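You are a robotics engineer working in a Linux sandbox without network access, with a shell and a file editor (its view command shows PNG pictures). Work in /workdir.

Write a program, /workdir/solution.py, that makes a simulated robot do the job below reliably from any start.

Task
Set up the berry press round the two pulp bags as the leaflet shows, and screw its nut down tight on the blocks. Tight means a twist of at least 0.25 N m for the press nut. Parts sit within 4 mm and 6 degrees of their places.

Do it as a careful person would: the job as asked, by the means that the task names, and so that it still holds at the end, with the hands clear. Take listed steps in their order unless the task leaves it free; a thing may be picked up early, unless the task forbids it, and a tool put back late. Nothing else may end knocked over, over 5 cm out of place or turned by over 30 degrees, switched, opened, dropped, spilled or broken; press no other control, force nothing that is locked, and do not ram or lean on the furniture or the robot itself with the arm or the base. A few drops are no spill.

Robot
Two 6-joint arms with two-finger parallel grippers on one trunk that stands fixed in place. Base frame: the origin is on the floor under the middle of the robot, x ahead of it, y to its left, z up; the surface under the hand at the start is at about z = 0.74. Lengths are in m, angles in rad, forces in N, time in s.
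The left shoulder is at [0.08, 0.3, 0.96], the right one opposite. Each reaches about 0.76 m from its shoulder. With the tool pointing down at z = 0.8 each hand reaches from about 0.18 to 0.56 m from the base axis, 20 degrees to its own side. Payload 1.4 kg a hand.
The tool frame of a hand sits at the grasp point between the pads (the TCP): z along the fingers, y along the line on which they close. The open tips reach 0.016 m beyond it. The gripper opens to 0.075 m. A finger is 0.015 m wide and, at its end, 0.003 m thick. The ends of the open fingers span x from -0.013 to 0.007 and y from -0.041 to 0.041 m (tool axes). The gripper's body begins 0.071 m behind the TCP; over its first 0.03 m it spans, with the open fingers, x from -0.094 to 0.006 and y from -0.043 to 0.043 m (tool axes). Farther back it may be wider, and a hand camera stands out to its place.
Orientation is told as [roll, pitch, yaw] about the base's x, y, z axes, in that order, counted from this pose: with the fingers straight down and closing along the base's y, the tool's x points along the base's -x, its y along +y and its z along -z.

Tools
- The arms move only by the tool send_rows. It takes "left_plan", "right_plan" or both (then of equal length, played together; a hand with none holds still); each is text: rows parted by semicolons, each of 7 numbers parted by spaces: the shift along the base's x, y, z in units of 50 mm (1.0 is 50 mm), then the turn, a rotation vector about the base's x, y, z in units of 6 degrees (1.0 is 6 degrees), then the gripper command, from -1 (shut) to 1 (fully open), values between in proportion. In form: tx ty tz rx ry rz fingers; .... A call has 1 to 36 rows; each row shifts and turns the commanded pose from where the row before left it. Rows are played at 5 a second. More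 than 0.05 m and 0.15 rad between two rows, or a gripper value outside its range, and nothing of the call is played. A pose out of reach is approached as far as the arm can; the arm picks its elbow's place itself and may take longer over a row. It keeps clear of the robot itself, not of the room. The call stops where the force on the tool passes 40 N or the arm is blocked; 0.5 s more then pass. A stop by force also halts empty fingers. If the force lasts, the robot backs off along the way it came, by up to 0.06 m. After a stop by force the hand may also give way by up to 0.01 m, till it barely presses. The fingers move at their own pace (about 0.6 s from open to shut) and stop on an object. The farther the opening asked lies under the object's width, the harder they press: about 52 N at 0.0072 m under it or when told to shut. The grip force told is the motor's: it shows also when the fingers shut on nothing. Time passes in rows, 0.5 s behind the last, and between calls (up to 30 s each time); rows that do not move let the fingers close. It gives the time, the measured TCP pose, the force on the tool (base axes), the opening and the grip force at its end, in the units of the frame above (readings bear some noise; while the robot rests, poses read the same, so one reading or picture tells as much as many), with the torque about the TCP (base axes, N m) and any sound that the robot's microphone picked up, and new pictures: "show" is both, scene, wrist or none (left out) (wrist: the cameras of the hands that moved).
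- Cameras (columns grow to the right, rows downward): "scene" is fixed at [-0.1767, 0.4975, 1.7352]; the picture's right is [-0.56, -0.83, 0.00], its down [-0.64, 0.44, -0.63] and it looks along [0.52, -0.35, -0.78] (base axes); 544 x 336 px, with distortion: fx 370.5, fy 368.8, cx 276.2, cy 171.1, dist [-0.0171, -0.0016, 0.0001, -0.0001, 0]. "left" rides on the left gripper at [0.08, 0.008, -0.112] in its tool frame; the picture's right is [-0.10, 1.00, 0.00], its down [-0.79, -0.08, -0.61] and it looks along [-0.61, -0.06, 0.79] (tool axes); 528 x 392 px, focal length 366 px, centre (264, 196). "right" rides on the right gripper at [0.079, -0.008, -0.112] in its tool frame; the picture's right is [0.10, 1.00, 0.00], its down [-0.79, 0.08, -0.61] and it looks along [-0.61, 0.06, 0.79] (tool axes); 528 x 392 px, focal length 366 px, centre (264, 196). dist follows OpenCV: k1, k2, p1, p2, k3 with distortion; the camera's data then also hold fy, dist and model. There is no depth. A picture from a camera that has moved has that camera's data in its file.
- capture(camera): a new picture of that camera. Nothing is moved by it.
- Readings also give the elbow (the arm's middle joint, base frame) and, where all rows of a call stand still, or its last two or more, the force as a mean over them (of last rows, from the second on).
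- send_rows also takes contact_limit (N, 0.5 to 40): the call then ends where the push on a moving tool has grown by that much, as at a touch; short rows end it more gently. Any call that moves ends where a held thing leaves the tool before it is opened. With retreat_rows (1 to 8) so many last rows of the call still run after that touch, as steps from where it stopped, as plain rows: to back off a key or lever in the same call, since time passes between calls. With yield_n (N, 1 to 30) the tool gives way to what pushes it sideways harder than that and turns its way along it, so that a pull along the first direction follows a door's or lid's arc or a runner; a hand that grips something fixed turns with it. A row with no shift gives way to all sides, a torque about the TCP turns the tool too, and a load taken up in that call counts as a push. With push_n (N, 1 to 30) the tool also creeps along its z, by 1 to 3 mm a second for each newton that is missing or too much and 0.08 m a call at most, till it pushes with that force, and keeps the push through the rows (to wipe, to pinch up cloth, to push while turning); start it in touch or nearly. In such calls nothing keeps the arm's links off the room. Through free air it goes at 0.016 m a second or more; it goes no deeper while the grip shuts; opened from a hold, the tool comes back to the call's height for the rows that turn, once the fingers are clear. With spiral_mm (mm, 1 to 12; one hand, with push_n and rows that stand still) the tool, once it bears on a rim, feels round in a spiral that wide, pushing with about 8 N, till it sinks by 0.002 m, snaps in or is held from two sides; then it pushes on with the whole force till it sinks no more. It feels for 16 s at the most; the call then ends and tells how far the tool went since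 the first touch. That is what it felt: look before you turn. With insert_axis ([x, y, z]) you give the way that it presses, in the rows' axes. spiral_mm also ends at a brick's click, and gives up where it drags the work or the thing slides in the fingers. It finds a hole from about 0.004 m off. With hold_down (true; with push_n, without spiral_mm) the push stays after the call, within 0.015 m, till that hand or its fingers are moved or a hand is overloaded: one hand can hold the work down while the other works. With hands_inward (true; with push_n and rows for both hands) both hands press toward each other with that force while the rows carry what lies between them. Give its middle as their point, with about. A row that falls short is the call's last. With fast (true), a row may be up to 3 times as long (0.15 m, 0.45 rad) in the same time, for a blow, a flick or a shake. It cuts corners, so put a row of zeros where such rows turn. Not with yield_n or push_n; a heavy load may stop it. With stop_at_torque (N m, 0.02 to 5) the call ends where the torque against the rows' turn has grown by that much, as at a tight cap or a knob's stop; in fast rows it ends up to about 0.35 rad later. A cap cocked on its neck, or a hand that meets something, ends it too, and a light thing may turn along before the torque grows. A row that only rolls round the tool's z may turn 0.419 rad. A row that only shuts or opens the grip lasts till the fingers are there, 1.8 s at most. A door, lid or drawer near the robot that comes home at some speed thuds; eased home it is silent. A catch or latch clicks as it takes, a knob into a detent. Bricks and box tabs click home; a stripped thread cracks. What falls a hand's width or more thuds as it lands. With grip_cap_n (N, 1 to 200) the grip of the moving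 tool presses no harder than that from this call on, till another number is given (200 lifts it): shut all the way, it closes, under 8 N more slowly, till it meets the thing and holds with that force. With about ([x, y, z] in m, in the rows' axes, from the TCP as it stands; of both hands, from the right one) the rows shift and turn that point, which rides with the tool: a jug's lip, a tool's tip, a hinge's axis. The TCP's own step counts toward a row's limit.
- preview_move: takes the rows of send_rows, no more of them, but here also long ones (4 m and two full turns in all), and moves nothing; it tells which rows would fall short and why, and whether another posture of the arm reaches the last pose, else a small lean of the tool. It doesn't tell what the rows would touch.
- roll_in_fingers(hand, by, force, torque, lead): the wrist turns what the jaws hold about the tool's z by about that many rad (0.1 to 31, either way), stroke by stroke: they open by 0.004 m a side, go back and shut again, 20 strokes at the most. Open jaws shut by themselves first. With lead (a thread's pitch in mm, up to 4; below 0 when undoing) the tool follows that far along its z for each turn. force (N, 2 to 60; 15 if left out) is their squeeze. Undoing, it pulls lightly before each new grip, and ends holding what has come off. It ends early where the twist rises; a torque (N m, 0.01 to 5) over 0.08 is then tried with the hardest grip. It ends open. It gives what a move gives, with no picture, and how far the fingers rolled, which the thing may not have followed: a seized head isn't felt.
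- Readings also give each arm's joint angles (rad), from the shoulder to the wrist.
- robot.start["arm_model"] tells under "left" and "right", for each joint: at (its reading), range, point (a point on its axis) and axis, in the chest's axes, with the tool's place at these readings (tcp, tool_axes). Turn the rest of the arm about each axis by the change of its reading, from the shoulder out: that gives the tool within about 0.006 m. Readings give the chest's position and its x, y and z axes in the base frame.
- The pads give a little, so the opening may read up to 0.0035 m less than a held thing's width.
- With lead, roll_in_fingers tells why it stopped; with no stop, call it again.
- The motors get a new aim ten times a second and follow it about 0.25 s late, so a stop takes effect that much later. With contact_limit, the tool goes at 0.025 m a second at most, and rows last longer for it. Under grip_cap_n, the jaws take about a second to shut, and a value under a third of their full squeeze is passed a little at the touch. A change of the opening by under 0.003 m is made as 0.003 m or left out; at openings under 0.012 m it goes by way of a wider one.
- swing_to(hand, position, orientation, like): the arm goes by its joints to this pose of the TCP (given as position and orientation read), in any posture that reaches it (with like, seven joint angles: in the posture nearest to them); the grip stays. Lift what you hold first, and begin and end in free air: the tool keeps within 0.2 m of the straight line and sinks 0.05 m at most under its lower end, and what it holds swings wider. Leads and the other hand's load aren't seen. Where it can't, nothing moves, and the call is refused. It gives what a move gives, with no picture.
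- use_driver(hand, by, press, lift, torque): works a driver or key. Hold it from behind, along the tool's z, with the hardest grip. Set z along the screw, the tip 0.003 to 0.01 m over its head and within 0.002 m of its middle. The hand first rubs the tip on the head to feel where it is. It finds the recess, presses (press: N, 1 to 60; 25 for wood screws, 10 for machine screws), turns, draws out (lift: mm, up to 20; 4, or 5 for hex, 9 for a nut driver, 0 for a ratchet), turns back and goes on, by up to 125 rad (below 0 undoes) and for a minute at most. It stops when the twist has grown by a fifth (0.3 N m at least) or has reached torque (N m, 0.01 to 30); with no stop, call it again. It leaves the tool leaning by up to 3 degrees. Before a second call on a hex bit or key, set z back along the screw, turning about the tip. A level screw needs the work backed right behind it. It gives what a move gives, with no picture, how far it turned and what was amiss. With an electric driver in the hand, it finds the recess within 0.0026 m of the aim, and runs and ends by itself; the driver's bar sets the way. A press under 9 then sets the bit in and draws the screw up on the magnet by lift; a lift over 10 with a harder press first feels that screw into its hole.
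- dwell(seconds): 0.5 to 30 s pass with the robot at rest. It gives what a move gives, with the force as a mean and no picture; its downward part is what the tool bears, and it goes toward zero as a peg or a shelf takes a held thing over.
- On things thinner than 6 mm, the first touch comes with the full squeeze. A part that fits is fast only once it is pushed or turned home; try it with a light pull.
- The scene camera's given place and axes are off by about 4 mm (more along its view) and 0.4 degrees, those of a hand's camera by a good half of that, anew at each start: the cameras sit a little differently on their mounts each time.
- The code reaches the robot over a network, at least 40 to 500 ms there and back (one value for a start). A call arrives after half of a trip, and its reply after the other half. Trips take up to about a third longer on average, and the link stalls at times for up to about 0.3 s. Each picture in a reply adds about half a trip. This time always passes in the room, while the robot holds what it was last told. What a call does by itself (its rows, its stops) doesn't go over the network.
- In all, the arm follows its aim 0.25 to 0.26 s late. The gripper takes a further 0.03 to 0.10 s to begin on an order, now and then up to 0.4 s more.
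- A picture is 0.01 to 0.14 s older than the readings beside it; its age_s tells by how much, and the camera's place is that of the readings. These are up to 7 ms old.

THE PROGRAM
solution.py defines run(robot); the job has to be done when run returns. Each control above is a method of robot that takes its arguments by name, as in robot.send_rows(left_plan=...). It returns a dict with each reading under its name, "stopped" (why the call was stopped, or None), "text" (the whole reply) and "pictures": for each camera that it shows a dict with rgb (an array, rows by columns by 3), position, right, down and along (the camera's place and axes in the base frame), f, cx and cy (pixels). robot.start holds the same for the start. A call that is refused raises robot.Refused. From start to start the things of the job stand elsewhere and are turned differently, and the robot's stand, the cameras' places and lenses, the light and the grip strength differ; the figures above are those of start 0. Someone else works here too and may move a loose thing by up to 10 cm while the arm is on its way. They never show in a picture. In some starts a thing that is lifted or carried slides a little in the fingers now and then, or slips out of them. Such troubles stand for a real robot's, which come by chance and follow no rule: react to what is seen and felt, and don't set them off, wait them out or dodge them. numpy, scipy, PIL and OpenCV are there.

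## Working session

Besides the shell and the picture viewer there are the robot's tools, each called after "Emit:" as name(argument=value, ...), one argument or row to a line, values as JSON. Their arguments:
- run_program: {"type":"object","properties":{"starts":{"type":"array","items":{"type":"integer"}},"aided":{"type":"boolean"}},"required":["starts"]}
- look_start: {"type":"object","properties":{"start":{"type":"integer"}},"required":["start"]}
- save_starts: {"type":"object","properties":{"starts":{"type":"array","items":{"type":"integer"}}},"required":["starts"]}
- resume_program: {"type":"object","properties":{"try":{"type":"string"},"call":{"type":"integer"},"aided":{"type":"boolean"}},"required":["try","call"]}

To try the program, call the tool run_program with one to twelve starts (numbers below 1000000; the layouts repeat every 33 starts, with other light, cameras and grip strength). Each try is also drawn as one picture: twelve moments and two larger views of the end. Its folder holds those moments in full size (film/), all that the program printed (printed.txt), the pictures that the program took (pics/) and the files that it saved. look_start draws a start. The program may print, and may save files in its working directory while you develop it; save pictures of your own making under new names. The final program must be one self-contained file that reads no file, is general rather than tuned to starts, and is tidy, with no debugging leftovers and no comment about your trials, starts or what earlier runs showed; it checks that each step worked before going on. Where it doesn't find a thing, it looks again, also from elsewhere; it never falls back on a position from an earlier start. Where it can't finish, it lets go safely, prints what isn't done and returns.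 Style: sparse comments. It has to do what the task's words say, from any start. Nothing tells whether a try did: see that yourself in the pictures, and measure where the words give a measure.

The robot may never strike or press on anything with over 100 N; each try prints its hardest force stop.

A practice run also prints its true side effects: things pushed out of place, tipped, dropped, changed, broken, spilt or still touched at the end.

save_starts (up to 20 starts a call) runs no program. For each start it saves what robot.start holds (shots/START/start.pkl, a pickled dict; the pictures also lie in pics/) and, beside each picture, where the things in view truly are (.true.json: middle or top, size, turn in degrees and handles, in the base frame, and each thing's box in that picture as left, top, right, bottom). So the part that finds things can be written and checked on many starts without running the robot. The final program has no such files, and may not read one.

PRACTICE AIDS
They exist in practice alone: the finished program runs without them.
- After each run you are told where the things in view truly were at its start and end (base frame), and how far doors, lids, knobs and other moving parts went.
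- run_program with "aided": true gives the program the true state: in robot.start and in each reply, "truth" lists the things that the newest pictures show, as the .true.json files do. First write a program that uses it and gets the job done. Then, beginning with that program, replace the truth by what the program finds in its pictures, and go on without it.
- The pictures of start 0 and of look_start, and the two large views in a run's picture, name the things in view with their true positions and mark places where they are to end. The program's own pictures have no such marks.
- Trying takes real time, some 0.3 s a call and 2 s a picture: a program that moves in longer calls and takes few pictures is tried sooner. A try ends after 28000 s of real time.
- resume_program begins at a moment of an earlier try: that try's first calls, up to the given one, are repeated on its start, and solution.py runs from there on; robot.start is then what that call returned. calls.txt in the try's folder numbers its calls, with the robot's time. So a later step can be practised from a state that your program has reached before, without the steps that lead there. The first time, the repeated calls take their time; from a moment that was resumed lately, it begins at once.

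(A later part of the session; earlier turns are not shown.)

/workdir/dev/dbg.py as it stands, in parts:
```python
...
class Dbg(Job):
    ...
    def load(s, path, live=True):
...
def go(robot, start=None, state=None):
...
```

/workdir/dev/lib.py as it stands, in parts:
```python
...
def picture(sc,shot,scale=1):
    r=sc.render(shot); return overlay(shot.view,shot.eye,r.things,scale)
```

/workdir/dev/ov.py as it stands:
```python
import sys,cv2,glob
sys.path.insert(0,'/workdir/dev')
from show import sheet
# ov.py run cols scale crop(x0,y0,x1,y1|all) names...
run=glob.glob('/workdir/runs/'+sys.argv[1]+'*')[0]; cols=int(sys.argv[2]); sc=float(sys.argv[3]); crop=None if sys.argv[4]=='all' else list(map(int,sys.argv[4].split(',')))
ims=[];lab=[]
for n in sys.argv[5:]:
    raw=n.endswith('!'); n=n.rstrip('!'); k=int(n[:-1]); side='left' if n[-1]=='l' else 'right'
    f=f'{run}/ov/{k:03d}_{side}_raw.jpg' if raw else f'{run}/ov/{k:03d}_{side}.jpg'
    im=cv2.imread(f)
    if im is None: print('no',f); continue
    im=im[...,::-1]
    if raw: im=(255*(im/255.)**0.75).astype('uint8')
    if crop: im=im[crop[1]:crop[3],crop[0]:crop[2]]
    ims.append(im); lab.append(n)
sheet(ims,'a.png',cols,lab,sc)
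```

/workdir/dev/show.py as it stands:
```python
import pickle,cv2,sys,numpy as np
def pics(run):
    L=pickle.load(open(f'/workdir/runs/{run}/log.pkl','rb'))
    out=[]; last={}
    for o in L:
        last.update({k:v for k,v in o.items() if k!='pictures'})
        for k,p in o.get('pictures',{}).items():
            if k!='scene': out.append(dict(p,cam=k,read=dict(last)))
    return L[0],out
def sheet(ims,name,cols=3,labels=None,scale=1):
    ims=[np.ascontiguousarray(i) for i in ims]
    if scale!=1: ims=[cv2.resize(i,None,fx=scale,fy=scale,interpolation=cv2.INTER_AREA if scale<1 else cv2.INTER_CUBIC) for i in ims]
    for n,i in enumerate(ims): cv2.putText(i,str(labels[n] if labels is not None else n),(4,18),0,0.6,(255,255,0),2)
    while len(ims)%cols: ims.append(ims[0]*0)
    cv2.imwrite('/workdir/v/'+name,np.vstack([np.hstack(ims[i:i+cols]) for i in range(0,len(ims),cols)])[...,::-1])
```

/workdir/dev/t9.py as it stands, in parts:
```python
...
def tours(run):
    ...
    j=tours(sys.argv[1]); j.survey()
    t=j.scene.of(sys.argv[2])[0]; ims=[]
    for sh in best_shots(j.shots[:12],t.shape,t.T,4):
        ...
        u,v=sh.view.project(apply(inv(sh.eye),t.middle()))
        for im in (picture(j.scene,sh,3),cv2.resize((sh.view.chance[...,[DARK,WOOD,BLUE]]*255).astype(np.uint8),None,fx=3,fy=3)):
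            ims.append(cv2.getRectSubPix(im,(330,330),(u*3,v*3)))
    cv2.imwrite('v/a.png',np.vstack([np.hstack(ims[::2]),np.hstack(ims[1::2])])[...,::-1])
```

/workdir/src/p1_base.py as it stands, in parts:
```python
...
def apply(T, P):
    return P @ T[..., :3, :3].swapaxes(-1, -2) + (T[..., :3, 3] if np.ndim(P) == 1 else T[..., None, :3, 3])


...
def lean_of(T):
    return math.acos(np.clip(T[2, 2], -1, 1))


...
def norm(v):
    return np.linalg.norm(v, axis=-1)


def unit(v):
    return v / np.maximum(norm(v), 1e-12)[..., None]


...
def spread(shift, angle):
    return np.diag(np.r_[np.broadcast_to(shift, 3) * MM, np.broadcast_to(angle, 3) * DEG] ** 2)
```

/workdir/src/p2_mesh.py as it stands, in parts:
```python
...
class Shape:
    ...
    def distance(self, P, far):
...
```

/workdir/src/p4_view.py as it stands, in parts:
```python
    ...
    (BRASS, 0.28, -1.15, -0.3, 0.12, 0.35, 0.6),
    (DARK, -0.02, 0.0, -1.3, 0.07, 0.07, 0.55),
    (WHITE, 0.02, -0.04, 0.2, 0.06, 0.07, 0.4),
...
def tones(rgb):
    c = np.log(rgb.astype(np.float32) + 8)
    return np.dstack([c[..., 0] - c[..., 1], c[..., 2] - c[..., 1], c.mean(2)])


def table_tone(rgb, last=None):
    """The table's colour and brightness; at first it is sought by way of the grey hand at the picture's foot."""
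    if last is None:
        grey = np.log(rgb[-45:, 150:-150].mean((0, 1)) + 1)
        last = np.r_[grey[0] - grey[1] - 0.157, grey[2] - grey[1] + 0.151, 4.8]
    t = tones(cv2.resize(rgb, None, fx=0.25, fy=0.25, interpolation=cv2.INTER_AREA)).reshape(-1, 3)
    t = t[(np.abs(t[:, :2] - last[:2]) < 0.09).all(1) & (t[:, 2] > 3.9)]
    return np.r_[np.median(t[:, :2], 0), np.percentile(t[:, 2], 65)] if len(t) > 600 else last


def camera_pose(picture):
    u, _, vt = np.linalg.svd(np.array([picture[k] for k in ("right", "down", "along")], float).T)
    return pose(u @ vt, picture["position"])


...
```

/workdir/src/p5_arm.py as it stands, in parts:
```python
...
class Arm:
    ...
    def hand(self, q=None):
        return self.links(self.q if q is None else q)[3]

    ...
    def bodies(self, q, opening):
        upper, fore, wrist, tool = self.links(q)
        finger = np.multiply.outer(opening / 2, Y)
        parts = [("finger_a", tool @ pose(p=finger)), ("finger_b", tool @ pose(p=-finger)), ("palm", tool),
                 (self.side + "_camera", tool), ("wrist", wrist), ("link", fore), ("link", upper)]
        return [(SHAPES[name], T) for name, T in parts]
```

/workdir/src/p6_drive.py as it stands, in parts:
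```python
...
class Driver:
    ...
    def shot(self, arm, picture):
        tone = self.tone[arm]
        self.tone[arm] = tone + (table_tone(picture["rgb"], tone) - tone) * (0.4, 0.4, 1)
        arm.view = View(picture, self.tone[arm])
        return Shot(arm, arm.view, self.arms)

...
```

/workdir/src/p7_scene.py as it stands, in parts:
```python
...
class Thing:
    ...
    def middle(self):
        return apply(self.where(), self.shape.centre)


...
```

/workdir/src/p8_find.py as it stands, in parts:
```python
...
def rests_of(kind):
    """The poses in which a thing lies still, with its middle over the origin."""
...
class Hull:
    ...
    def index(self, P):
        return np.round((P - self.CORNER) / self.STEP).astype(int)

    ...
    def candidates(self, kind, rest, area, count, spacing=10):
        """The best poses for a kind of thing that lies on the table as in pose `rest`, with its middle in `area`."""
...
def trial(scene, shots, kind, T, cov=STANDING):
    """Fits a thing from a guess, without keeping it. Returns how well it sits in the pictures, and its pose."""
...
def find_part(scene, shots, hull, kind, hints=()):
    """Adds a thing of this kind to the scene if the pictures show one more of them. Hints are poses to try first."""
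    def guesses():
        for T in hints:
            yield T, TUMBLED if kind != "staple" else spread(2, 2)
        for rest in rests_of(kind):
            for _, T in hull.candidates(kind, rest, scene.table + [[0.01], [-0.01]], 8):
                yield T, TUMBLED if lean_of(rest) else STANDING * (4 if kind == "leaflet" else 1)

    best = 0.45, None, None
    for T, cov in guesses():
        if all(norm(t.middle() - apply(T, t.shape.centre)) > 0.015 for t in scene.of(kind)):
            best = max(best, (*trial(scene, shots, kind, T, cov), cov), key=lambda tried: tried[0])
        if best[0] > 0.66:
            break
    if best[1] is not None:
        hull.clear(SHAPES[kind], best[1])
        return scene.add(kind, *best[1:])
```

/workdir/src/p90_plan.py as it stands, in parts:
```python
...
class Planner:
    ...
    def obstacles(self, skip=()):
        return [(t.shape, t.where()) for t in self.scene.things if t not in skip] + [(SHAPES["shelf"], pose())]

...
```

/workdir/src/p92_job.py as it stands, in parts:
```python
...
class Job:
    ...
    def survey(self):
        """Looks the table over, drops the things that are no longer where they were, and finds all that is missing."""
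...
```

View /workdir/v/a.png

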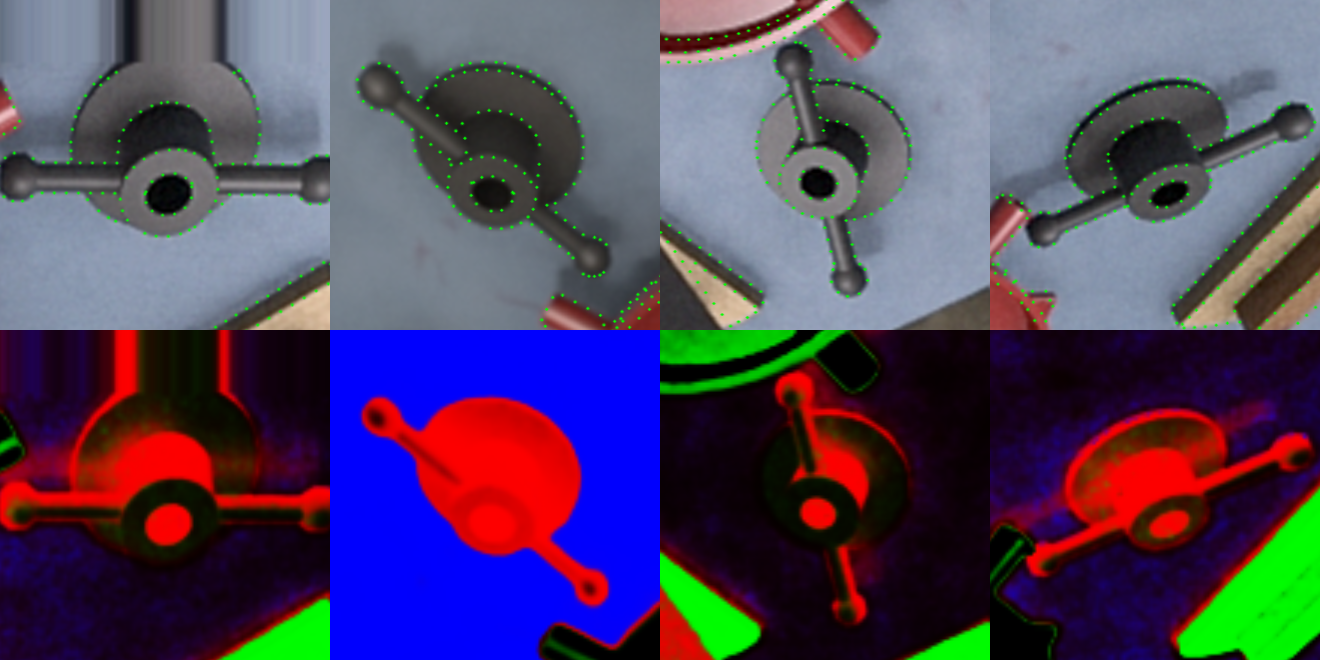

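```bash
cd /workdir; cat > dev/t10.py <<'E'
exec(open('/workdir/dev/lib.py').read())
ims=[]
for s in range(33):
    st=pickle.load(open(f'shots/{s}/start.pkl','rb')); out=[]
    for side in SIDES:
        rgb=st['pictures'][side]['rgb']; grey=np.log(rgb[-45:,150:-150].mean((0,1))+1)
        t=tones(cv2.resize(rgb,None,fx=.25,fy=.25,interpolation=cv2.INTER_AREA)).reshape(-1,3); t=t[t[:,2]>3.9]
        b=t[:,1]-t[:,0]; t=t[b>np.percentile(b,70)]
        out+=[table_tone(rgb),np.median(t,0)-table_tone(rgb)]
    print(s,*out)
st=pickle.load(open(f'shots/31/start.pkl','rb'))
T=pickle.load(open('runs/022_start31/st/tour006.pkl','rb'))
sheet([st['pictures']['left']['rgb']]+[p['rgb'] for s,_,p in T if s=='left'][:3]+[st['pictures']['right']['rgb']]+[p['rgb'] for s,_,p in T if s=='right'][:3],'a.png',4,scale=0.6)
E
python3 dev/t10.py
```

```text
0 [-0.135  0.1    4.821] [-0.005  0.003  0.015] [-0.13   0.094  5.096] [-0.     0.001 -0.015]
1 [-0.143  0.09   4.778] [-0.006  0.005  0.005] [-0.162  0.129  4.813] [-0.006  0.005 -0.02 ]
2 [-0.154  0.048  4.897] [-0.007  0.004 -0.119] [-0.145  0.022  4.828] [-0.     0.002 -0.017]
3 [-0.096  0.033  4.81 ] [-0.006  0.003  0.006] [-0.073  0.016  4.729] [-0.008  0.005 -0.03 ]
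4 [-0.159  0.065  4.85 ] [-0.006  0.004  0.008] [-0.233  0.152  4.8  ] [ 0.096 -0.092  0.017]
5 [-0.13   0.137  4.817] [-0.006  0.005 -0.033] [-0.211  0.21   4.8  ] [ 0.092 -0.098 -0.135]
6 [-0.112  0.088  4.451] [-0.006  0.006  0.015] [-0.103  0.094  4.618] [-0.009  0.007 -0.003]
7 [-0.132  0.085  5.003] [-0.006  0.003 -0.061] [-0.143  0.106  5.092] [-0.005  0.002 -0.032]
8 [-0.151  0.111  4.706] [-0.007  0.005 -0.015] [-0.122  0.1    4.707] [-0.008  0.007 -0.033]
9 [-0.148  0.067  4.853] [-0.004  0.003 -0.041] [-0.131  0.049  4.703] [-0.008  0.006 -0.04 ]
10 [-0.138  0.062  4.739] [-0.007  0.005  0.037] [-0.127  0.038  4.717] [-0.008  0.007 -0.076]
11 [-0.154  0.111  4.596] [-0.007  0.005  0.038] [-0.188  0.107  4.671] [-0.008  0.006 -0.003]
12 [-0.104  0.022  4.868] [-0.006  0.004 -0.092] [-0.101  0.022  4.856] [-0.004  0.001 -0.056]
13 [-0.142  0.102  4.817] [-0.007  0.005  0.034] [-0.182  0.089  4.571] [-0.009  0.007  0.004]
14 [-0.132  0.07   4.571] [-0.008  0.005  0.013] [-0.173  0.088  4.787] [-0.003  0.003 -0.022]
15 [-0.212  0.132  4.832] [-0.004  0.007 -0.032] [-0.189  0.138  4.75 ] [-0.007  0.008 -0.004]
16 [-0.132  0.055  4.756] [-0.008  0.006  0.086] [-0.132  0.051  4.695] [-0.008  0.007  0.008]
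17 [-0.093  0.074  4.648] [-0.007  0.007  0.028] [-0.148  0.099  4.659] [-0.009  0.006 -0.028]
18 [-0.094  0.051  4.796] [-0.006  0.005 -0.053] [-0.097  0.06   4.777] [-0.008  0.007 -0.067]
19 [-0.163  0.081  4.848] [-0.006  0.005 -0.02 ] [-0.195  0.098  4.678] [-0.006  0.005 -0.035]
20 [-0.148  0.079  4.717] [-0.007  0.006  0.029] [-0.128  0.073  4.709] [-0.009  0.006 -0.013]
21 [-0.119  0.057  4.852] [-0.007  0.003 -0.014] [-0.112 -0.031  4.491] [-0.007  0.008 -0.034]
22 [-0.15   0.085  4.91 ] [-0.005  0.005  0.007] [-0.203  0.105  4.88 ] [-0.006  0.005 -0.042]
23 [-0.151  0.064  4.735] [-0.007  0.006  0.009] [-0.111  0.043  4.583] [-0.008  0.006  0.006]
24 [-0.103  0.055  4.868] [-0.007  0.004  0.018] [-0.098  0.063  4.807] [-0.004  0.002 -0.017]
25 [-0.128  0.08   4.93 ] [-0.006  0.004 -0.029] [-0.132  0.074  4.805] [-0.006  0.004 -0.013]
26 [-0.135  0.017  4.81 ] [-0.007  0.004 -0.082] [0.034 0.123 4.8  ] [-0.146 -0.088 -0.035]
27 [-0.123  0.049  5.01 ] [-0.006  0.003 -0.048] [-0.172  0.097  4.744] [-0.002  0.001 -0.012]
28 [-0.176  0.11   4.903] [-0.006  0.005 -0.01 ] [-0.127  0.098  4.725] [-0.008  0.008  0.004]
29 [-0.13   0.071  4.754] [-0.007  0.006  0.041] [-0.132  0.081  4.638] [-0.01   0.008 -0.005]
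30 [-0.148  0.11   4.971] [-0.005  0.004 -0.059] [-0.136  0.116  4.948] [-0.005  0.004 -0.022]
31 [-0.1    0.1    4.833] [-0.005  0.006 -0.055] [-0.192  0.287  4.8  ] [ 0.073 -0.106 -0.007]
32 [-0.135  0.034  4.718] [-0.008  0.003  0.012] [-0.129  0.031  4.739] [-0.007  0.005 -0.023]
```

View /workdir/v/a.png

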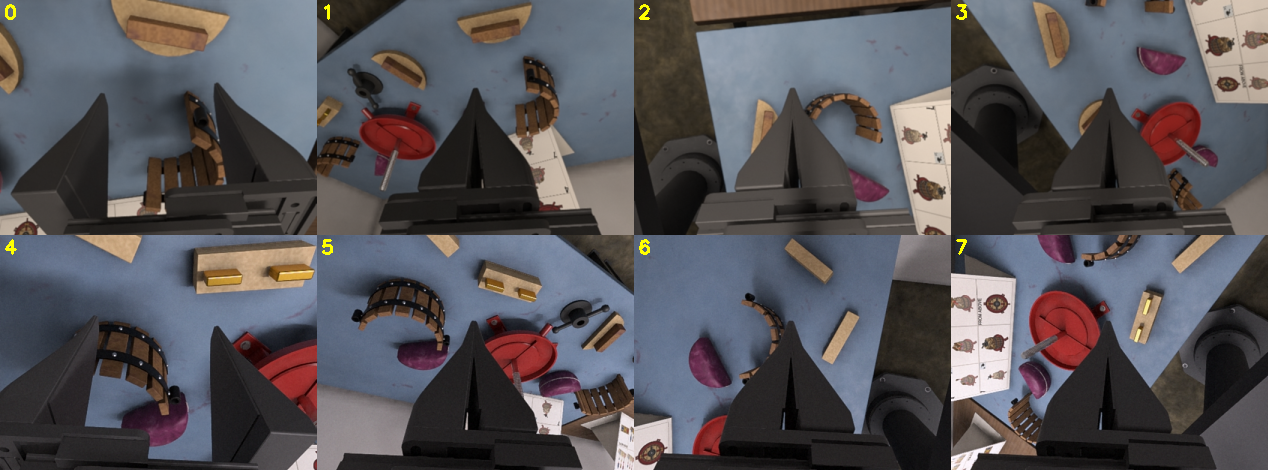

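```bash
cd /workdir; python3 - <<'E'
import re
p='src/p4_view.py'; s=open(p).read()
a=s.index('def table_tone'); b=s.index('def camera_pose')
s=s[:a]+'''def table_tone(rgb, last=None):
    """The table's colour and brightness. It is the bluest thing in the first picture."""
    t = tones(cv2.resize(rgb, None, fx=0.25, fy=0.25, interpolation=cv2.INTER_AREA)).reshape(-1, 3)
    t = t[t[:, 2] > 3.9]
    if last is None:
        last = np.median(t[np.argsort(t[:, 0] - t[:, 1])[:1500]], 0)
    t = t[(np.abs(t[:, :2] - last[:2]) < 0.09).all(1)]
    return np.r_[np.median(t[:, :2], 0), np.percentile(t[:, 2], 65)] if len(t) > 600 else last


'''+s[b:]
open(p,'w').write(s)
E
python3 dev/t10.py | awk '{print $1,$(NF-8),$(NF-7),$(NF-6),$(NF-5),$(NF-4),$(NF-3),$(NF-2),$(NF-1),$NF}' | sed -n '5p;6p;22p;27p;32p'; cat > dev/t11.py <<'E'
exec(open('/workdir/dev/t9.py').read().split("if __name__")[0])
for run in sys.argv[1:]:
    L=[]; LOG[0]=lambda *a:L.append(a); t0=time.time()
    j=tours(run)
    try: j.survey()
    except Setback as e: print('SETBACK',e)
    d={}
    for a in L: d.setdefault(a[1],[]).append(a[3].split()[-1][1:])
    print(run[5:],len(j.shots)//12,'tours %ds'%(time.time()-t0),' | '.join(k[:4]+' '+''.join(v[:9])+('+%d'%(len(v)-9) if len(v)>9 else '') for k,v in d.items()))
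E
python3 dev/t11.py runs/022_start31
```

```text
4 [-0.006 0.003 0.005] [-0.129 0.055 4.814] [-0.008 0.006 0.004]
5 0.004 -0.035] [-0.111 0.106 4.685] [-0.008 0.006 -0.02 ]
21 [-0.007 0.003 -0.018] [-0.11 -0.031 4.484] [-0.01 0.008 -0.028]
26 [-0.007 0.004 -0.093] [-0.105 0.03 4.804] [-0.006 0.005 -0.039]
31 [-0.005 0.006 -0.057] [-0.113 0.174 4.846] [-0.007 0.006 -0.053]
022_start31 2 tours 26s leaf .74 | bag .73.79 | half .65.63.49.48.32.48.35.52.02+39 | load .70 | boar .73.70 | bloc .81.70 | nut .66 | stap .37.59.37.58
```

```bash
cd /workdir; python3 - <<'E'
p='dev/t9.py'; s=open(p).read()
s=s.replace("t=j.scene.of(sys.argv[2])[0]","t=j.scene.of(sys.argv[2])[int(sys.argv[3])]; z=int(sys.argv[4])").replace("picture(j.scene,sh,3)","picture(j.scene,sh,z)").replace("fx=3,fy=3","fx=z,fy=z").replace("(u*3,v*3)","(u*z,v*z)").replace("[DARK,WOOD,BLUE]","[t.shape.stuff[0] if t.shape.stuff[0]!=WOOD else DARK,WOOD,BLUE]")
open(p,'w').write(s)
E
python3 dev/t9.py runs/022_start31 staple 1 6
```

```text
22 0.8412214269831414 0.6002104
25 0.4050696963712418 0.116703615
15 0.8705697509026928 0.4819857
17 0.40579497282596827 0.118460536
```

View /workdir/v/a.png

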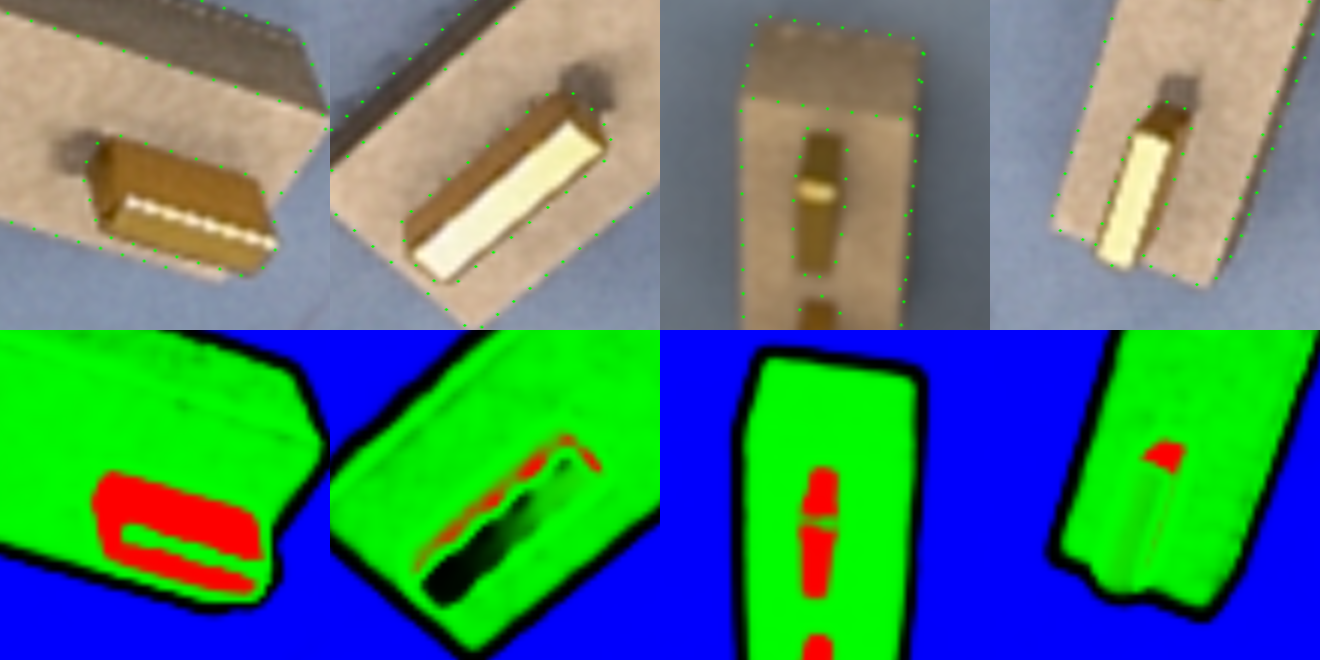

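```bash
cd /workdir; python3 - <<'E'
p='src/p4_view.py'; s=open(p).read()
s=s.replace("""    (DARK, -0.02""","""    (BRASS, 0.01, -0.38, 0.55, 0.06, 0.22, 0.2),
    (DARK, -0.02""")
open(p,'w').write(s)
p='src/p8_find.py'; s=open(p).read()
a=s.index('    def guesses():'); b=s.index('    if best[1] is not None:')
s=s[:a]+'''    def rounds():
        yield [(T, TUMBLED if kind != "staple" else spread(2, 2)) for T in hints]
        for rest in rests_of(kind):
            cov = TUMBLED if lean_of(rest) else STANDING * (4 if kind == "leaflet" else 1)
            yield [(T, cov) for _, T in hull.candidates(kind, rest, scene.table + [[0.01], [-0.01]], 12)]

    best = 0.45, None, None
    for guesses in rounds():
        for T, cov in guesses:
            if best[0] < 0.68 and all(norm(t.middle() - apply(T, t.shape.centre)) > 0.015 for t in scene.of(kind)):
                best = max(best, (*trial(scene, shots, kind, T, cov), cov), key=lambda tried: tried[0])
        if best[0] > 0.56:
            break
'''+s[b:]
open(p,'w').write(s)
p='src/p92_job.py'; s=open(p).read()
open(p,'w').write(s)
E
python3 dev/t11.py runs/022_start31; cat > solution.py <<'E'
exec(open('/workdir/dev/dbg.py').read())
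def run(robot): go(robot)
E
```

```text
022_start31 1 tours 15s leaf .71 | bag .73.79 | half .66.63.48.49.31.48.35.52.42+15 | load .73 | boar .73.70 | bloc .70.81 | nut .66.69 | stap .73.64
```

Emit:
run_program(
  starts=[64,33,35,37],
)

```text
start 64: the program ran to its end; ended at 1160 s after 391 calls; force stops 0; side effects: none; picture: runs/023_start64/film.png
truly, at the start (base frame, m): pulp bag middle [0.646, -0.262, 0.771], turned 37.0 degrees; basket half middle [0.51, -0.346, 0.787], turned -174.0 degrees; brass staple middle [0.389, -0.237, 0.766], turned -78.0 degrees; half-round board middle [0.378, 0.101, 0.758], turned 108.0 degrees; press block middle [0.452, -0.521, 0.753], turned 149.0 degrees; pulp bag middle [0.578, 0.144, 0.771], turned -127.0 degrees; basket half middle [0.556, 0.322, 0.787], turned 61.0 degrees; brass staple middle [0.376, -0.172, 0.766], turned -78.0 degrees; half-round board middle [0.39, 0.309, 0.758], turned -17.0 degrees; press block middle [0.362, -0.374, 0.753], turned -109.0 degrees; press nut middle [0.373, -0.019, 0.758], turned 156.0 degrees; staple holder middle [0.383, -0.204, 0.754], turned -78.0 degrees
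truly, at the end (base frame, m): basket half middle [0.539, -0.109, 0.827], turned -90.0 degrees; brass staple middle [0.456, -0.069, 0.857], turned -90.0 degrees; half-round board middle [0.542, -0.035, 0.865], turned 90.0 degrees; press block middle [0.518, -0.07, 0.896], turned -90.0 degrees; pulp bag middle [0.539, -0.104, 0.816], turned -87.0 degrees; basket half middle [0.539, -0.03, 0.827], turned 90.0 degrees; brass staple middle [0.623, -0.07, 0.857], turned -90.0 degrees; half-round board middle [0.54, -0.106, 0.865], turned -91.0 degrees; press block middle [0.566, -0.07, 0.896], turned -92.0 degrees; press nut middle [0.54, -0.07, 0.927], turned 164.0 degrees; staple holder middle [0.384, -0.204, 0.754], turned -78.0 degrees
Setback: the half slipped from the right hand.
Setback: the staple can't be put down with this grip.
Setback: the staple doesn't go down.
Setback: the staple is not where it was put.
Setback: the staple is not where it was.
Setback: the nut slipped from the right hand.
The press is set up and its nut is tight.
misfits bag 0.66 bag 0.49 hal 0.23 boa 0.53 boa 0.12 blo 0.34 blo 0.58 hal 0.30 sta 0.28 sta 0.21 nut 0.10 | real 1418s

start 33: the program ran to its end; ended at 1445 s after 383 calls; force stops 3, the hardest at 44 N; side effects: none; picture: runs/023_start33/film.png
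truly, at the start (base frame, m): pulp bag middle [0.599, -0.063, 0.771], turned -63.0 degrees; basket half middle [0.405, -0.395, 0.787], turned -22.0 degrees; brass staple middle [0.378, -0.218, 0.766], turned -86.0 degrees; half-round board middle [0.283, 0.182, 0.758], turned -121.0 degrees; press block middle [0.277, -0.225, 0.753], turned -76.0 degrees; basket half middle [0.453, 0.357, 0.787], turned 7.0 degrees; brass staple middle [0.374, -0.152, 0.766], turned -86.0 degrees; half-round board middle [0.31, 0.388, 0.758], turned -17.0 degrees; press block middle [0.475, -0.201, 0.753], turned 152.0 degrees; press nut middle [0.332, 0.041, 0.758], turned -142.0 degrees; staple holder middle [0.376, -0.185, 0.754], turned -86.0 degrees; leaflet middle [0.769, 0.327, 0.873], turned -87.0 degrees
truly, at the end (base frame, m): pulp bag middle [0.49, -0.006, 0.816], turned -88.0 degrees; basket half middle [0.491, -0.01, 0.827], turned -90.0 degrees; brass staple middle [0.408, 0.03, 0.857], turned -89.0 degrees; half-round board middle [0.49, 0.066, 0.865], turned 90.0 degrees; press block middle [0.467, 0.029, 0.896], turned -90.0 degrees; basket half middle [0.491, 0.069, 0.827], turned 90.0 degrees; brass staple middle [0.574, 0.03, 0.857], turned -88.0 degrees; half-round board middle [0.489, -0.007, 0.865], turned -90.0 degrees; press block middle [0.514, 0.03, 0.896], turned 90.0 degrees; press nut middle [0.332, 0.041, 0.758], turned -142.0 degrees; staple holder middle [0.376, -0.185, 0.754], turned -86.0 degrees
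Setback: the staple is not where it was.
Setback: the board slipped from the right hand.
Setback: the nut is not where it was.
Setback: the left arm was stopped.
Setback: the left arm was stopped.
Setback: the nut is not where it was.
Setback: the left arm was stopped.
Setback: the nut is not where it was.
Setback: the nut is not where it was.
Setback: the nut is not where it was.
Setback: the nut is not where it was.
Setback: the nut is not where it was.
Setback: the nut is not where it was.
Not done: a nut is not in its place; the nut is not tight.
misfits bag 0.70 bag 0.50 hal 0.21 hal 0.27 boa 0.35 blo 0.12 blo 0.37 sta 0.25 sta 0.55 boa 0.17 | real 1640s

start 35: the program ran to its end; ended at 908 s after 233 calls; force stops 0; side effects: none; picture: runs/023_start35/film.png
truly, at the start (base frame, m): pulp bag middle [0.526, -0.211, 0.771], turned 114.0 degrees; basket half middle [0.72, -0.116, 0.787], turned 87.0 degrees; brass staple middle [0.392, -0.268, 0.766], turned -83.0 degrees; half-round board middle [0.427, 0.126, 0.758], turned 83.0 degrees; press block middle [0.369, -0.387, 0.753], turned -71.0 degrees; pulp bag middle [0.622, 0.169, 0.771], turned 69.0 degrees; basket half middle [0.588, 0.335, 0.787], turned 29.0 degrees; brass staple middle [0.384, -0.203, 0.766], turned -83.0 degrees; half-round board middle [0.428, 0.332, 0.758], turned -47.0 degrees; press block middle [0.5, -0.336, 0.753], turned -115.0 degrees; press nut middle [0.403, 0.001, 0.758], turned 114.0 degrees; staple holder middle [0.388, -0.236, 0.754], turned -83.0 degrees
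truly, at the end (base frame, m): pulp bag middle [0.591, 0.015, 0.816], turned 88.0 degrees; basket half middle [0.59, -0.06, 0.827], turned -90.0 degrees; brass staple middle [0.392, -0.268, 0.766], turned -83.0 degrees; half-round board middle [0.427, 0.126, 0.758], turned 83.0 degrees; press block middle [0.369, -0.387, 0.753], turned -71.0 degrees; pulp bag middle [0.59, -0.057, 0.816], turned -89.0 degrees; basket half middle [0.59, 0.019, 0.827], turned 90.0 degrees; brass staple middle [0.384, -0.203, 0.766], turned -83.0 degrees; half-round board middle [0.428, 0.332, 0.758], turned -47.0 degrees; press block middle [0.5, -0.336, 0.753], turned -115.0 degrees; press nut middle [0.403, 0.001, 0.758], turned 114.0 degrees; staple holder middle [0.388, -0.236, 0.754], turned -83.0 degrees
Setback: no way to move a staple was found.
Setback: no way to move a staple was found.
Setback: no way to move a staple was found.
Setback: no way to move a staple was found.
Setback: no way to move a staple was found.
Setback: no way to move a staple was found.
Setback: no way to move a staple was found.
Setback: no way to move a staple was found.
Setback: no way to move a staple was found.
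Setback: no way to move a staple was found.
Setback: no way to move a staple was found.
Setback: no way to move a staple was found.
Setback: no way to move a staple was found.
Not done: a staple is not in its place; a staple is not in its place; a board is not in its place; a board is not in its place; a block is not in its place; a block is not in its place; a nut is not in its place; the nut is not tight.
misfits bag 0.49 bag 0.54 hal 0.12 hal 0.12 | real 1045s

start 37: the program ran to its end; ended at 1050 s after 371 calls; force stops 0; side effects: none; picture: runs/023_start37/film.png
truly, at the start (base frame, m): pulp bag middle [0.501, -0.27, 0.771], turned 70.0 degrees; basket half middle [0.624, -0.43, 0.787], turned -57.0 degrees; brass staple middle [0.389, -0.254, 0.766], turned -74.0 degrees; half-round board middle [0.425, 0.132, 0.758], turned -164.0 degrees; press block middle [0.286, -0.42, 0.753], turned 88.0 degrees; pulp bag middle [0.547, 0.073, 0.771], turned 88.0 degrees; basket half middle [0.548, 0.242, 0.787], turned 2.0 degrees; brass staple middle [0.371, -0.191, 0.766], turned -74.0 degrees; half-round board middle [0.394, 0.313, 0.758], turned -155.0 degrees; press block middle [0.428, -0.429, 0.753], turned -91.0 degrees; press nut middle [0.317, -0.061, 0.758], turned -42.0 degrees; staple holder middle [0.38, -0.222, 0.754], turned -74.0 degrees; leaflet middle [0.779, 0.222, 0.873], turned -81.0 degrees
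truly, at the end (base frame, m): basket half middle [0.488, -0.11, 0.827], turned -90.0 degrees; brass staple middle [0.572, -0.071, 0.857], turned -93.0 degrees; half-round board middle [0.49, -0.034, 0.865], turned 90.0 degrees; press block middle [0.515, -0.071, 0.896], turned 88.0 degrees; pulp bag middle [0.491, -0.106, 0.816], turned -89.0 degrees; basket half middle [0.489, -0.03, 0.827], turned 89.0 degrees; brass staple middle [0.406, -0.069, 0.857], turned -91.0 degrees; half-round board middle [0.49, -0.106, 0.865], turned -90.0 degrees; press block middle [0.465, -0.072, 0.896], turned 89.0 degrees; press nut middle [0.49, -0.07, 0.927], turned 11.0 degrees; staple holder middle [0.382, -0.222, 0.754], turned -75.0 degrees
Setback: the nut is not where it was.
The press is set up and its nut is tight.
misfits bag 0.59 bag 0.49 hal 0.24 hal 0.43 boa 0.18 boa 0.08 blo 0.44 blo 0.29 sta 0.91 sta 0.53 nut 0.07 | real 1293s
```

```bash
cd /workdir; cat > dev/lg.sh <<'E'
#!/bin/bash
# lg.sh run [from to]  : outline, or all lines between two calls
f=$(ls -d /workdir/runs/$1*)/log.txt
if [ -z "$2" ]; then grep -E 'PICK|RESULT|RECOVER|FORGET|TEXT|SHOVE|Error|STROKE . hard' $f | sed -E 's/ +/ /g; s/ [0-9]+s / /; s/ width.*//; s/\. / /g' | cut -c1-${W:-150}
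else awk -v a=$2 -v b=$3 '{c=substr($1,2)+0; if(c>=a&&c<=b)print}' $f | sed -E 's/ +/ /g; s/ [0-9]+s / /; s/\. / /g' | cut -c1-${W:-170}; fi
E
chmod +x dev/lg.sh; dev/lg.sh 023_start33
```

```text
c0 RECOVER 
c6 PICK bag(606,-56,771 y-62 l0) right grip [36 14 60.] tilt 35
c22 RESULT bag [-1.3 -0.6 1.4|0.8 2.6 -0.5] misfit 37.90
c22 PICK bag(511,-145,772 y-101 l2) left grip [ 34 -34 50.] tilt 49
c40 RESULT bag [-1.8 -0.2 0.7|0.4 2.2 1.4] misfit 0.43
c40 PICK bag(570,154,771 y44 l0) left grip [35 27 61.] tilt 21
c56 RESULT bag [0.5 -0.7 0.7|-1.1 1.1 -0.7] misfit 59.77
c56 PICK bag(481,234,772 y132 l1) right grip [35 26 50.] tilt 49
c74 RESULT bag [-2.0 -0.1 0.6|1.0 1.1 -2.6] misfit 0.51
c74 PICK half(457,363,788 y7 l0) left grip [69 16 98.] tilt 14
c95 RESULT half [0.8 -0.9 0.0|0.2 0.0 -0.3] misfit 0.38
c95 PICK half(416,-391,788 y-21 l0) right grip [ 69 -16 98.] tilt 21
c110 RESULT half [-0.1 -1.0 -0.2|-0.3 -0.0 0.1] misfit 0.20
c110 PICK staple(382,-148,766 y93 l0) left grip [ 0 4 49.] tilt 42
c127 RESULT staple [-1.3 -2.7 -2.6|0.0 -2.1 -0.2] misfit 1.03
c127 PICK staple(578,34,859 y90 l1) left grip [ 0 -0 49.] tilt 42
c129 FORGET staple(578,34,860 y90 l1)
c129 RECOVER the staple is not where it was
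c136 PICK staple(387,-214,766 y93 l1) right grip [ 0 7 50.] tilt 21
c152 RESULT staple [1.9 0.1 -4.3|0.6 -2.6 1.1] misfit 0.48
c152 PICK board(312,392,758 y-16 l0) left grip [ 34 -22 35.] tilt 42
c169 RESULT board [-1.0 -1.1 0.4|-0.0 -0.3 -0.0] misfit 0.39
c169 PICK board(287,185,758 y-120 l0) left grip [34 -5 34.] tilt 0
c185 RESULT board [0.5 -0.4 0.9|-0.2 -0.1 0.1] misfit 71.91
c185 PICK board(294,174,759 y151 l0) right grip [34 13 33.] tilt 56
c190 TEXT ['stopped in row 7 (right hand): the held thing left the tool; the commanded pose is now the measured one']
c190 FORGET board(298,176,800 y150 l0)
c190 RECOVER the board slipped from the right hand
c198 PICK board(296,173,758 y153 l0) right grip [34 13 33.] tilt 56
c214 RESULT board [0.4 0.4 0.5|-0.6 0.2 0.3] misfit 0.17
c214 PICK block(484,-195,753 y-27 l0) left grip [-29 0 28.] tilt 42
c231 RESULT block [0.4 -0.1 0.1|0.3 -0.8 -0.1] misfit 0.14
c231 PICK block(285,-222,753 y104 l0) left grip [39 0 29.] tilt 28
c248 RESULT block [0.7 -1.4 -0.2|-0.5 -0.7 -0.4] misfit 0.37
c248 PICK nut(338,45,758 y38 l0) left grip [-2 0 26.] tilt 49
c252 FORGET nut(339,45,758 y38 l0)
c252 RECOVER the nut is not where it was
c260 PICK nut(338,45,759 y38 l0) left grip [-2 0 26.] tilt 49
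c264 TEXT ['stopped in row 8 (left hand): the force on the tool passed its limit at 44 N (the readings are from after the stop); the commanded pose is
c264 RECOVER the left arm was stopped
c272 PICK nut(338,45,759 y38 l0) left grip [-2 0 26.] tilt 49
c278 TEXT ['stopped in row 9 (left hand): the force on the tool passed its limit at 41 N (the readings are from after the stop); the commanded pose is
c278 RECOVER the left arm was stopped
c286 PICK nut(338,45,758 y38 l0) left grip [-2 0 26.] tilt 49
c291 FORGET nut(337,45,758 y38 l0)
c291 RECOVER the nut is not where it was
c299 PICK nut(338,45,758 y38 l0) left grip [-2 0 26.] tilt 49
c305 TEXT ['stopped in row 8 (left hand): the force on the tool passed its limit at 42 N (the readings are from after the stop); the commanded pose is
c305 RECOVER the left arm was stopped
c313 PICK nut(338,45,758 y38 l0) left grip [-2 0 26.] tilt 49
c318 FORGET nut(338,45,758 y38 l0)
c318 RECOVER the nut is not where it was
c326 PICK nut(338,45,758 y38 l0) left grip [-2 0 26.] tilt 49
c331 FORGET nut(338,45,758 y38 l0)
c331 RECOVER the nut is not where it was
c339 PICK nut(338,45,759 y38 l0) left grip [-2 0 26.] tilt 49
c344 FORGET nut(338,45,758 y38 l0)
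c344 RECOVER the nut is not where it was
c352 PICK nut(338,45,758 y38 l0) left grip [-2 0 26.] tilt 49
c357 FORGET nut(337,45,758 y38 l0)
c357 RECOVER the nut is not where it was
c365 PICK nut(338,45,758 y38 l0) left grip [-2 0 26.] tilt 49
c370 FORGET nut(338,45,758 y38 l0)
c370 RECOVER the nut is not where it was
c378 PICK nut(338,45,759 y38 l0) left grip [-2 0 26.] tilt 49
c382 FORGET nut(338,45,758 y38 l0)
```

```bash
cd /workdir; dev/lg.sh 023_start33 248 264 | grep -v trial; python3 dev/ov.py 023_start33 3 0.8 all 250l 252l 252l! 128l 129l 129l! 
```

```text
c248 see lr block n157 e0.77 c0.98 [1.0 -0.6 -0.4|-0.3 -1.0 -0.2] 
c248 RESULT block [0.7 -1.4 -0.2|-0.5 -0.7 -0.4] misfit 0.37
c248 PICK nut(338,45,758 y38 l0) left grip [-2 0 26.] tilt 49 width 33.8
c249 move r 1 [0.3 1.1 -0.4|0.0 -0.2 0.1] F [ 0 1 -2.] op 0.0
c251 move l 3 [0.9 -0.5 -1.4|-0.1 0.9 0.2] F [-1 0 2.] op 53.3
c251 see l nut n238 e0.75 c0.85 [0.8 0.3 0.0|0.0 0.0 0.2] 
c252 move l 4 [-0.0 4.2 16.3|3.4 -1.5 -1.2] F [-18 -4 31.] op 52.6
c252 see l nut n319 e0.17 c0.71 [-0.0 -0.0 -0.0|-0.0 -0.0 0.0] BAD:press BAD:leaflet BAD:half BAD:half BAD:nut
c252 FORGET nut(339,45,758 y38 l0)
c252 RECOVER the nut is not where it was
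c253 move l 4 [0.7 -0.1 -8.8|-0.5 1.1 0.3] F [ 0 -0 -3.] op 53.3
c253 SURVEY
c254 move l 1 [4.9 -2.2 -1.0|-0.3 -0.5 0.1] F [3 0 1.] op 0.0
c260 FOUND [ 0.23 -0.57 0.94 0.635] press(492,36,836 y0 l0) leaflet(772,337,873 y-86 l0) bag(496,71,817 y87 l2) bag(497,0,817 y-86 l1) half(497,-6,827 y-89 l0) half(496,7
c260 PICK nut(338,45,759 y38 l0) left grip [-2 0 26.] tilt 49 width 33.8
c261 move r 1 [0.5 -0.2 -0.4|-0.1 0.1 0.1] F [-1 2 -1.] op 0.0
c262 move l 1 [-0.6 0.3 1.3|-0.3 0.2 0.2] F [1 0 1.] op 53.8
c262 see l nut n224 e0.76 c0.84 [-0.0 -0.1 0.0|-0.1 0.0 0.2] 
c263 move l 4 [1.2 5.3 18.3|3.8 -2.8 -1.1] F [-16 -1 29.] op 53.1
c263 see l nut n325 e0.26 c0.81 [0.0 0.1 -0.0|0.0 -0.0 -0.0] BAD:press BAD:half BAD:half
c264 TEXT ['stopped in row 8 (left hand): the force on the tool passed its limit at 44 N (the readings are from after the stop); the commanded pose is now the measured on
c264 RECOVER the left arm was stopped
no /workdir/runs/023_start33/ov/250_left.jpg
no /workdir/runs/023_start33/ov/128_left.jpg[ WARN:0@0.019] global loadsave.cpp:275 findDecoder imread_('/workdir/runs/023_start33/ov/250_left.jpg'): can't open/read file: check file path/integrity
[ WARN:0@0.032] global loadsave.cpp:275 findDecoder imread_('/workdir/runs/023_start33/ov/128_left.jpg'): can't open/read file: check file path/integrity
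```

View /workdir/v/a.png

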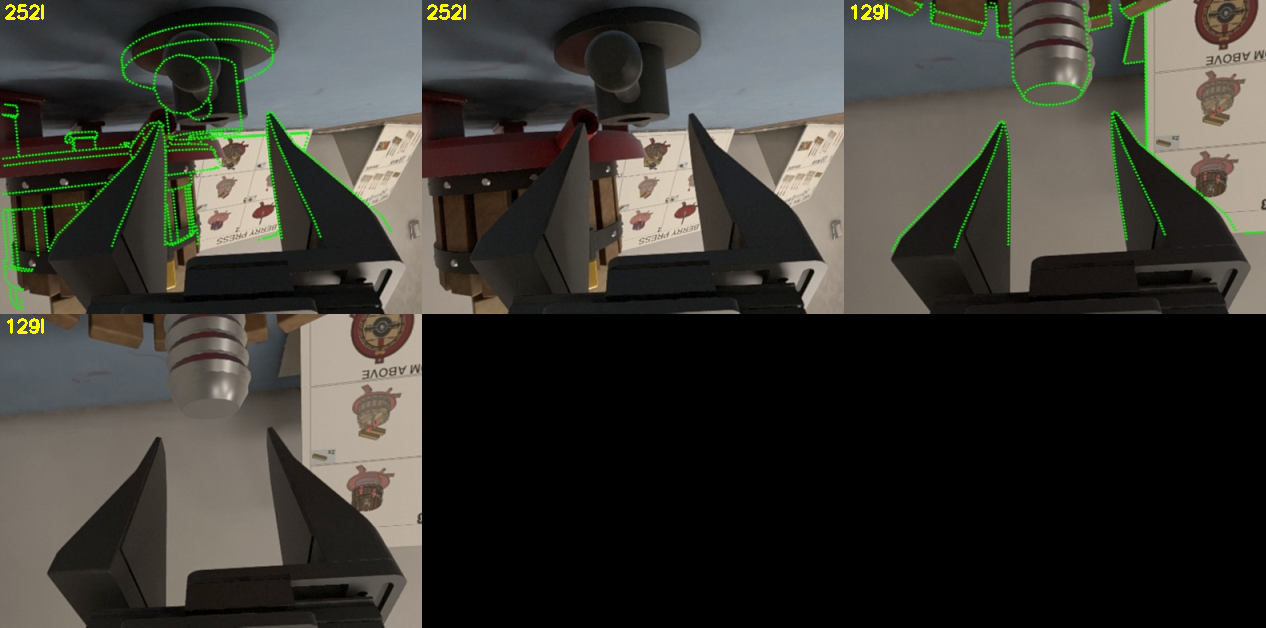

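```bash
cd /workdir; cat > dev/off.py <<'E'
exec(open('/workdir/dev/dbg.py').read())
def offline(run, call):
    run=glob.glob('/workdir/runs/'+run+'*')[0]
    class R: pass
    r=R(); r.start=pickle.load(open(run+'/start.pkl','rb')); r.Refused=Exception
    os.makedirs('/tmp/off',exist_ok=True); os.chdir('/tmp/off')
    j=Dbg(r); j.load(run+'/st/%03d.pkl'%call,False); j.run=run; j.mot=pickle.load(open(run+'/mot.pkl','rb')); os.chdir('/workdir')
    for a in j.arms: j.driver.shot(a,r.start['pictures'][a.side])
    return j
def lows(j,arm,q,op):
    for (sh,T),n in zip(arm.bodies(q,op),'fa fb palm cam wrist fore upper'.split()):
        P=apply(T,sh.probes); near=min((sh2.distance(apply(inv(S),P),0.05).min(),k) for k,(sh2,S) in enumerate(j.planner.obstacles()))
        print(n,'low %.1f'%((P[:,2].min()-TABLE)*1e3),'near %.1f'%(near[0]*1e3),(j.scene.things+[None])[near[1]] and j.scene.things[near[1]].kind,end=' | ')
    print()
E
cat > dev/t12.py <<'E'
exec(open('/workdir/dev/off.py').read())
j=offline('023_start33',248); arm=j.arms[0]
for m in j.mot:
    if m['n'] in (251,252,263):
        lows(j,arm,m['q'],0.053); H=arm.hand(m['q']); F,M=np.array(m['F']),np.array(m['M']); print(m['q'],'hand',H[:3,3],'z',H[:3,2],'x',H[:3,0],'eye',arm.eye(m['q'])[:3,3],F,M,'line',H[:3,:3].T@np.cross(F,M)/(F@F),H[:3,:3].T@unit(F))
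E
python3 dev/t12.py; python3 -c "
import cv2,glob
fs=sorted(glob.glob('/workdir/runs/023_start33/film/*')); print([f.split('/')[-1] for f in fs])"; sed -n '250,256p' runs/023_start33/calls.txt | cut -c1-100
```

```text
fa low 50.9 near 17.7 nut | fb low 50.5 near 14.8 press | palm low 109.5 near 50.0 press | cam low 70.4 near 45.1 None | wrist low 168.0 near 50.0 press | fore low 257.2 near 50.0 press | upper low 165.9 near 16.2 None | 
[-1.007  0.628  1.807  0.801  0.734 -1.77 ] hand [0.337 0.043 0.807] z [ 0.581  0.467 -0.667] x [-0.526 -0.41  -0.745] eye [ 0.227 -0.036  0.823] [-0.57  0.21  2.21] [0.03 0.03 0.02] line [0.003 0.019 0.003] [-0.625  0.234 -0.744]
fa low 27.7 near 14.2 nut | fb low 25.9 near 2.6 press | palm low 80.0 near 48.3 nut | cam low 36.0 near 50.0 press | wrist low 134.0 near 50.0 press | fore low 228.3 near 50.0 press | upper low 165.1 near 15.5 None | 
[-1.027  0.701  1.832  0.741  0.669 -1.778] hand [0.336 0.049 0.783] z [ 0.616  0.493 -0.614] x [-0.506 -0.351 -0.788] eye [ 0.224 -0.028  0.79 ] [-17.35  -4.12  30.39] [-0.51 -0.56 -0.43] line [-0.006 -0.024 -0.004] [-0.39   0.233 -0.891]
fa low 29.8 near 13.7 nut | fb low 28.4 near 2.1 press | palm low 81.3 near 50.0 press | cam low 35.1 near 50.0 press | wrist low 133.9 near 50.0 press | fore low 228.4 near 50.0 press | upper low 165.1 near 15.6 None | 
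[-1.035  0.699  1.835  0.743  0.649 -1.789] hand [0.336 0.048 0.785] z [ 0.63   0.495 -0.599] x [-0.491 -0.345 -0.8  ] eye [ 0.223 -0.028  0.789] [-16.1   -1.86  28.62] [-0.53 -0.59 -0.38] line [-0.007 -0.025 -0.004] [-0.437  0.272 -0.857]
['00_0s.png', '01_65s.png', '02_104s.png', '03_150s.png', '04_220s.png', '05_313s.png', '06_494s.png', '07_686s.png', '08_904s.png', '09_1064s.png', '10_1246s.png', '11_1445s.png']
250 863.2 s send_rows
251 864.5 s send_rows
252 868.0 s send_rows
253 872.3 s send_rows
254 879.0 s send_rows
255 880.7 s send_rows
256 885.6 s send_rows
```

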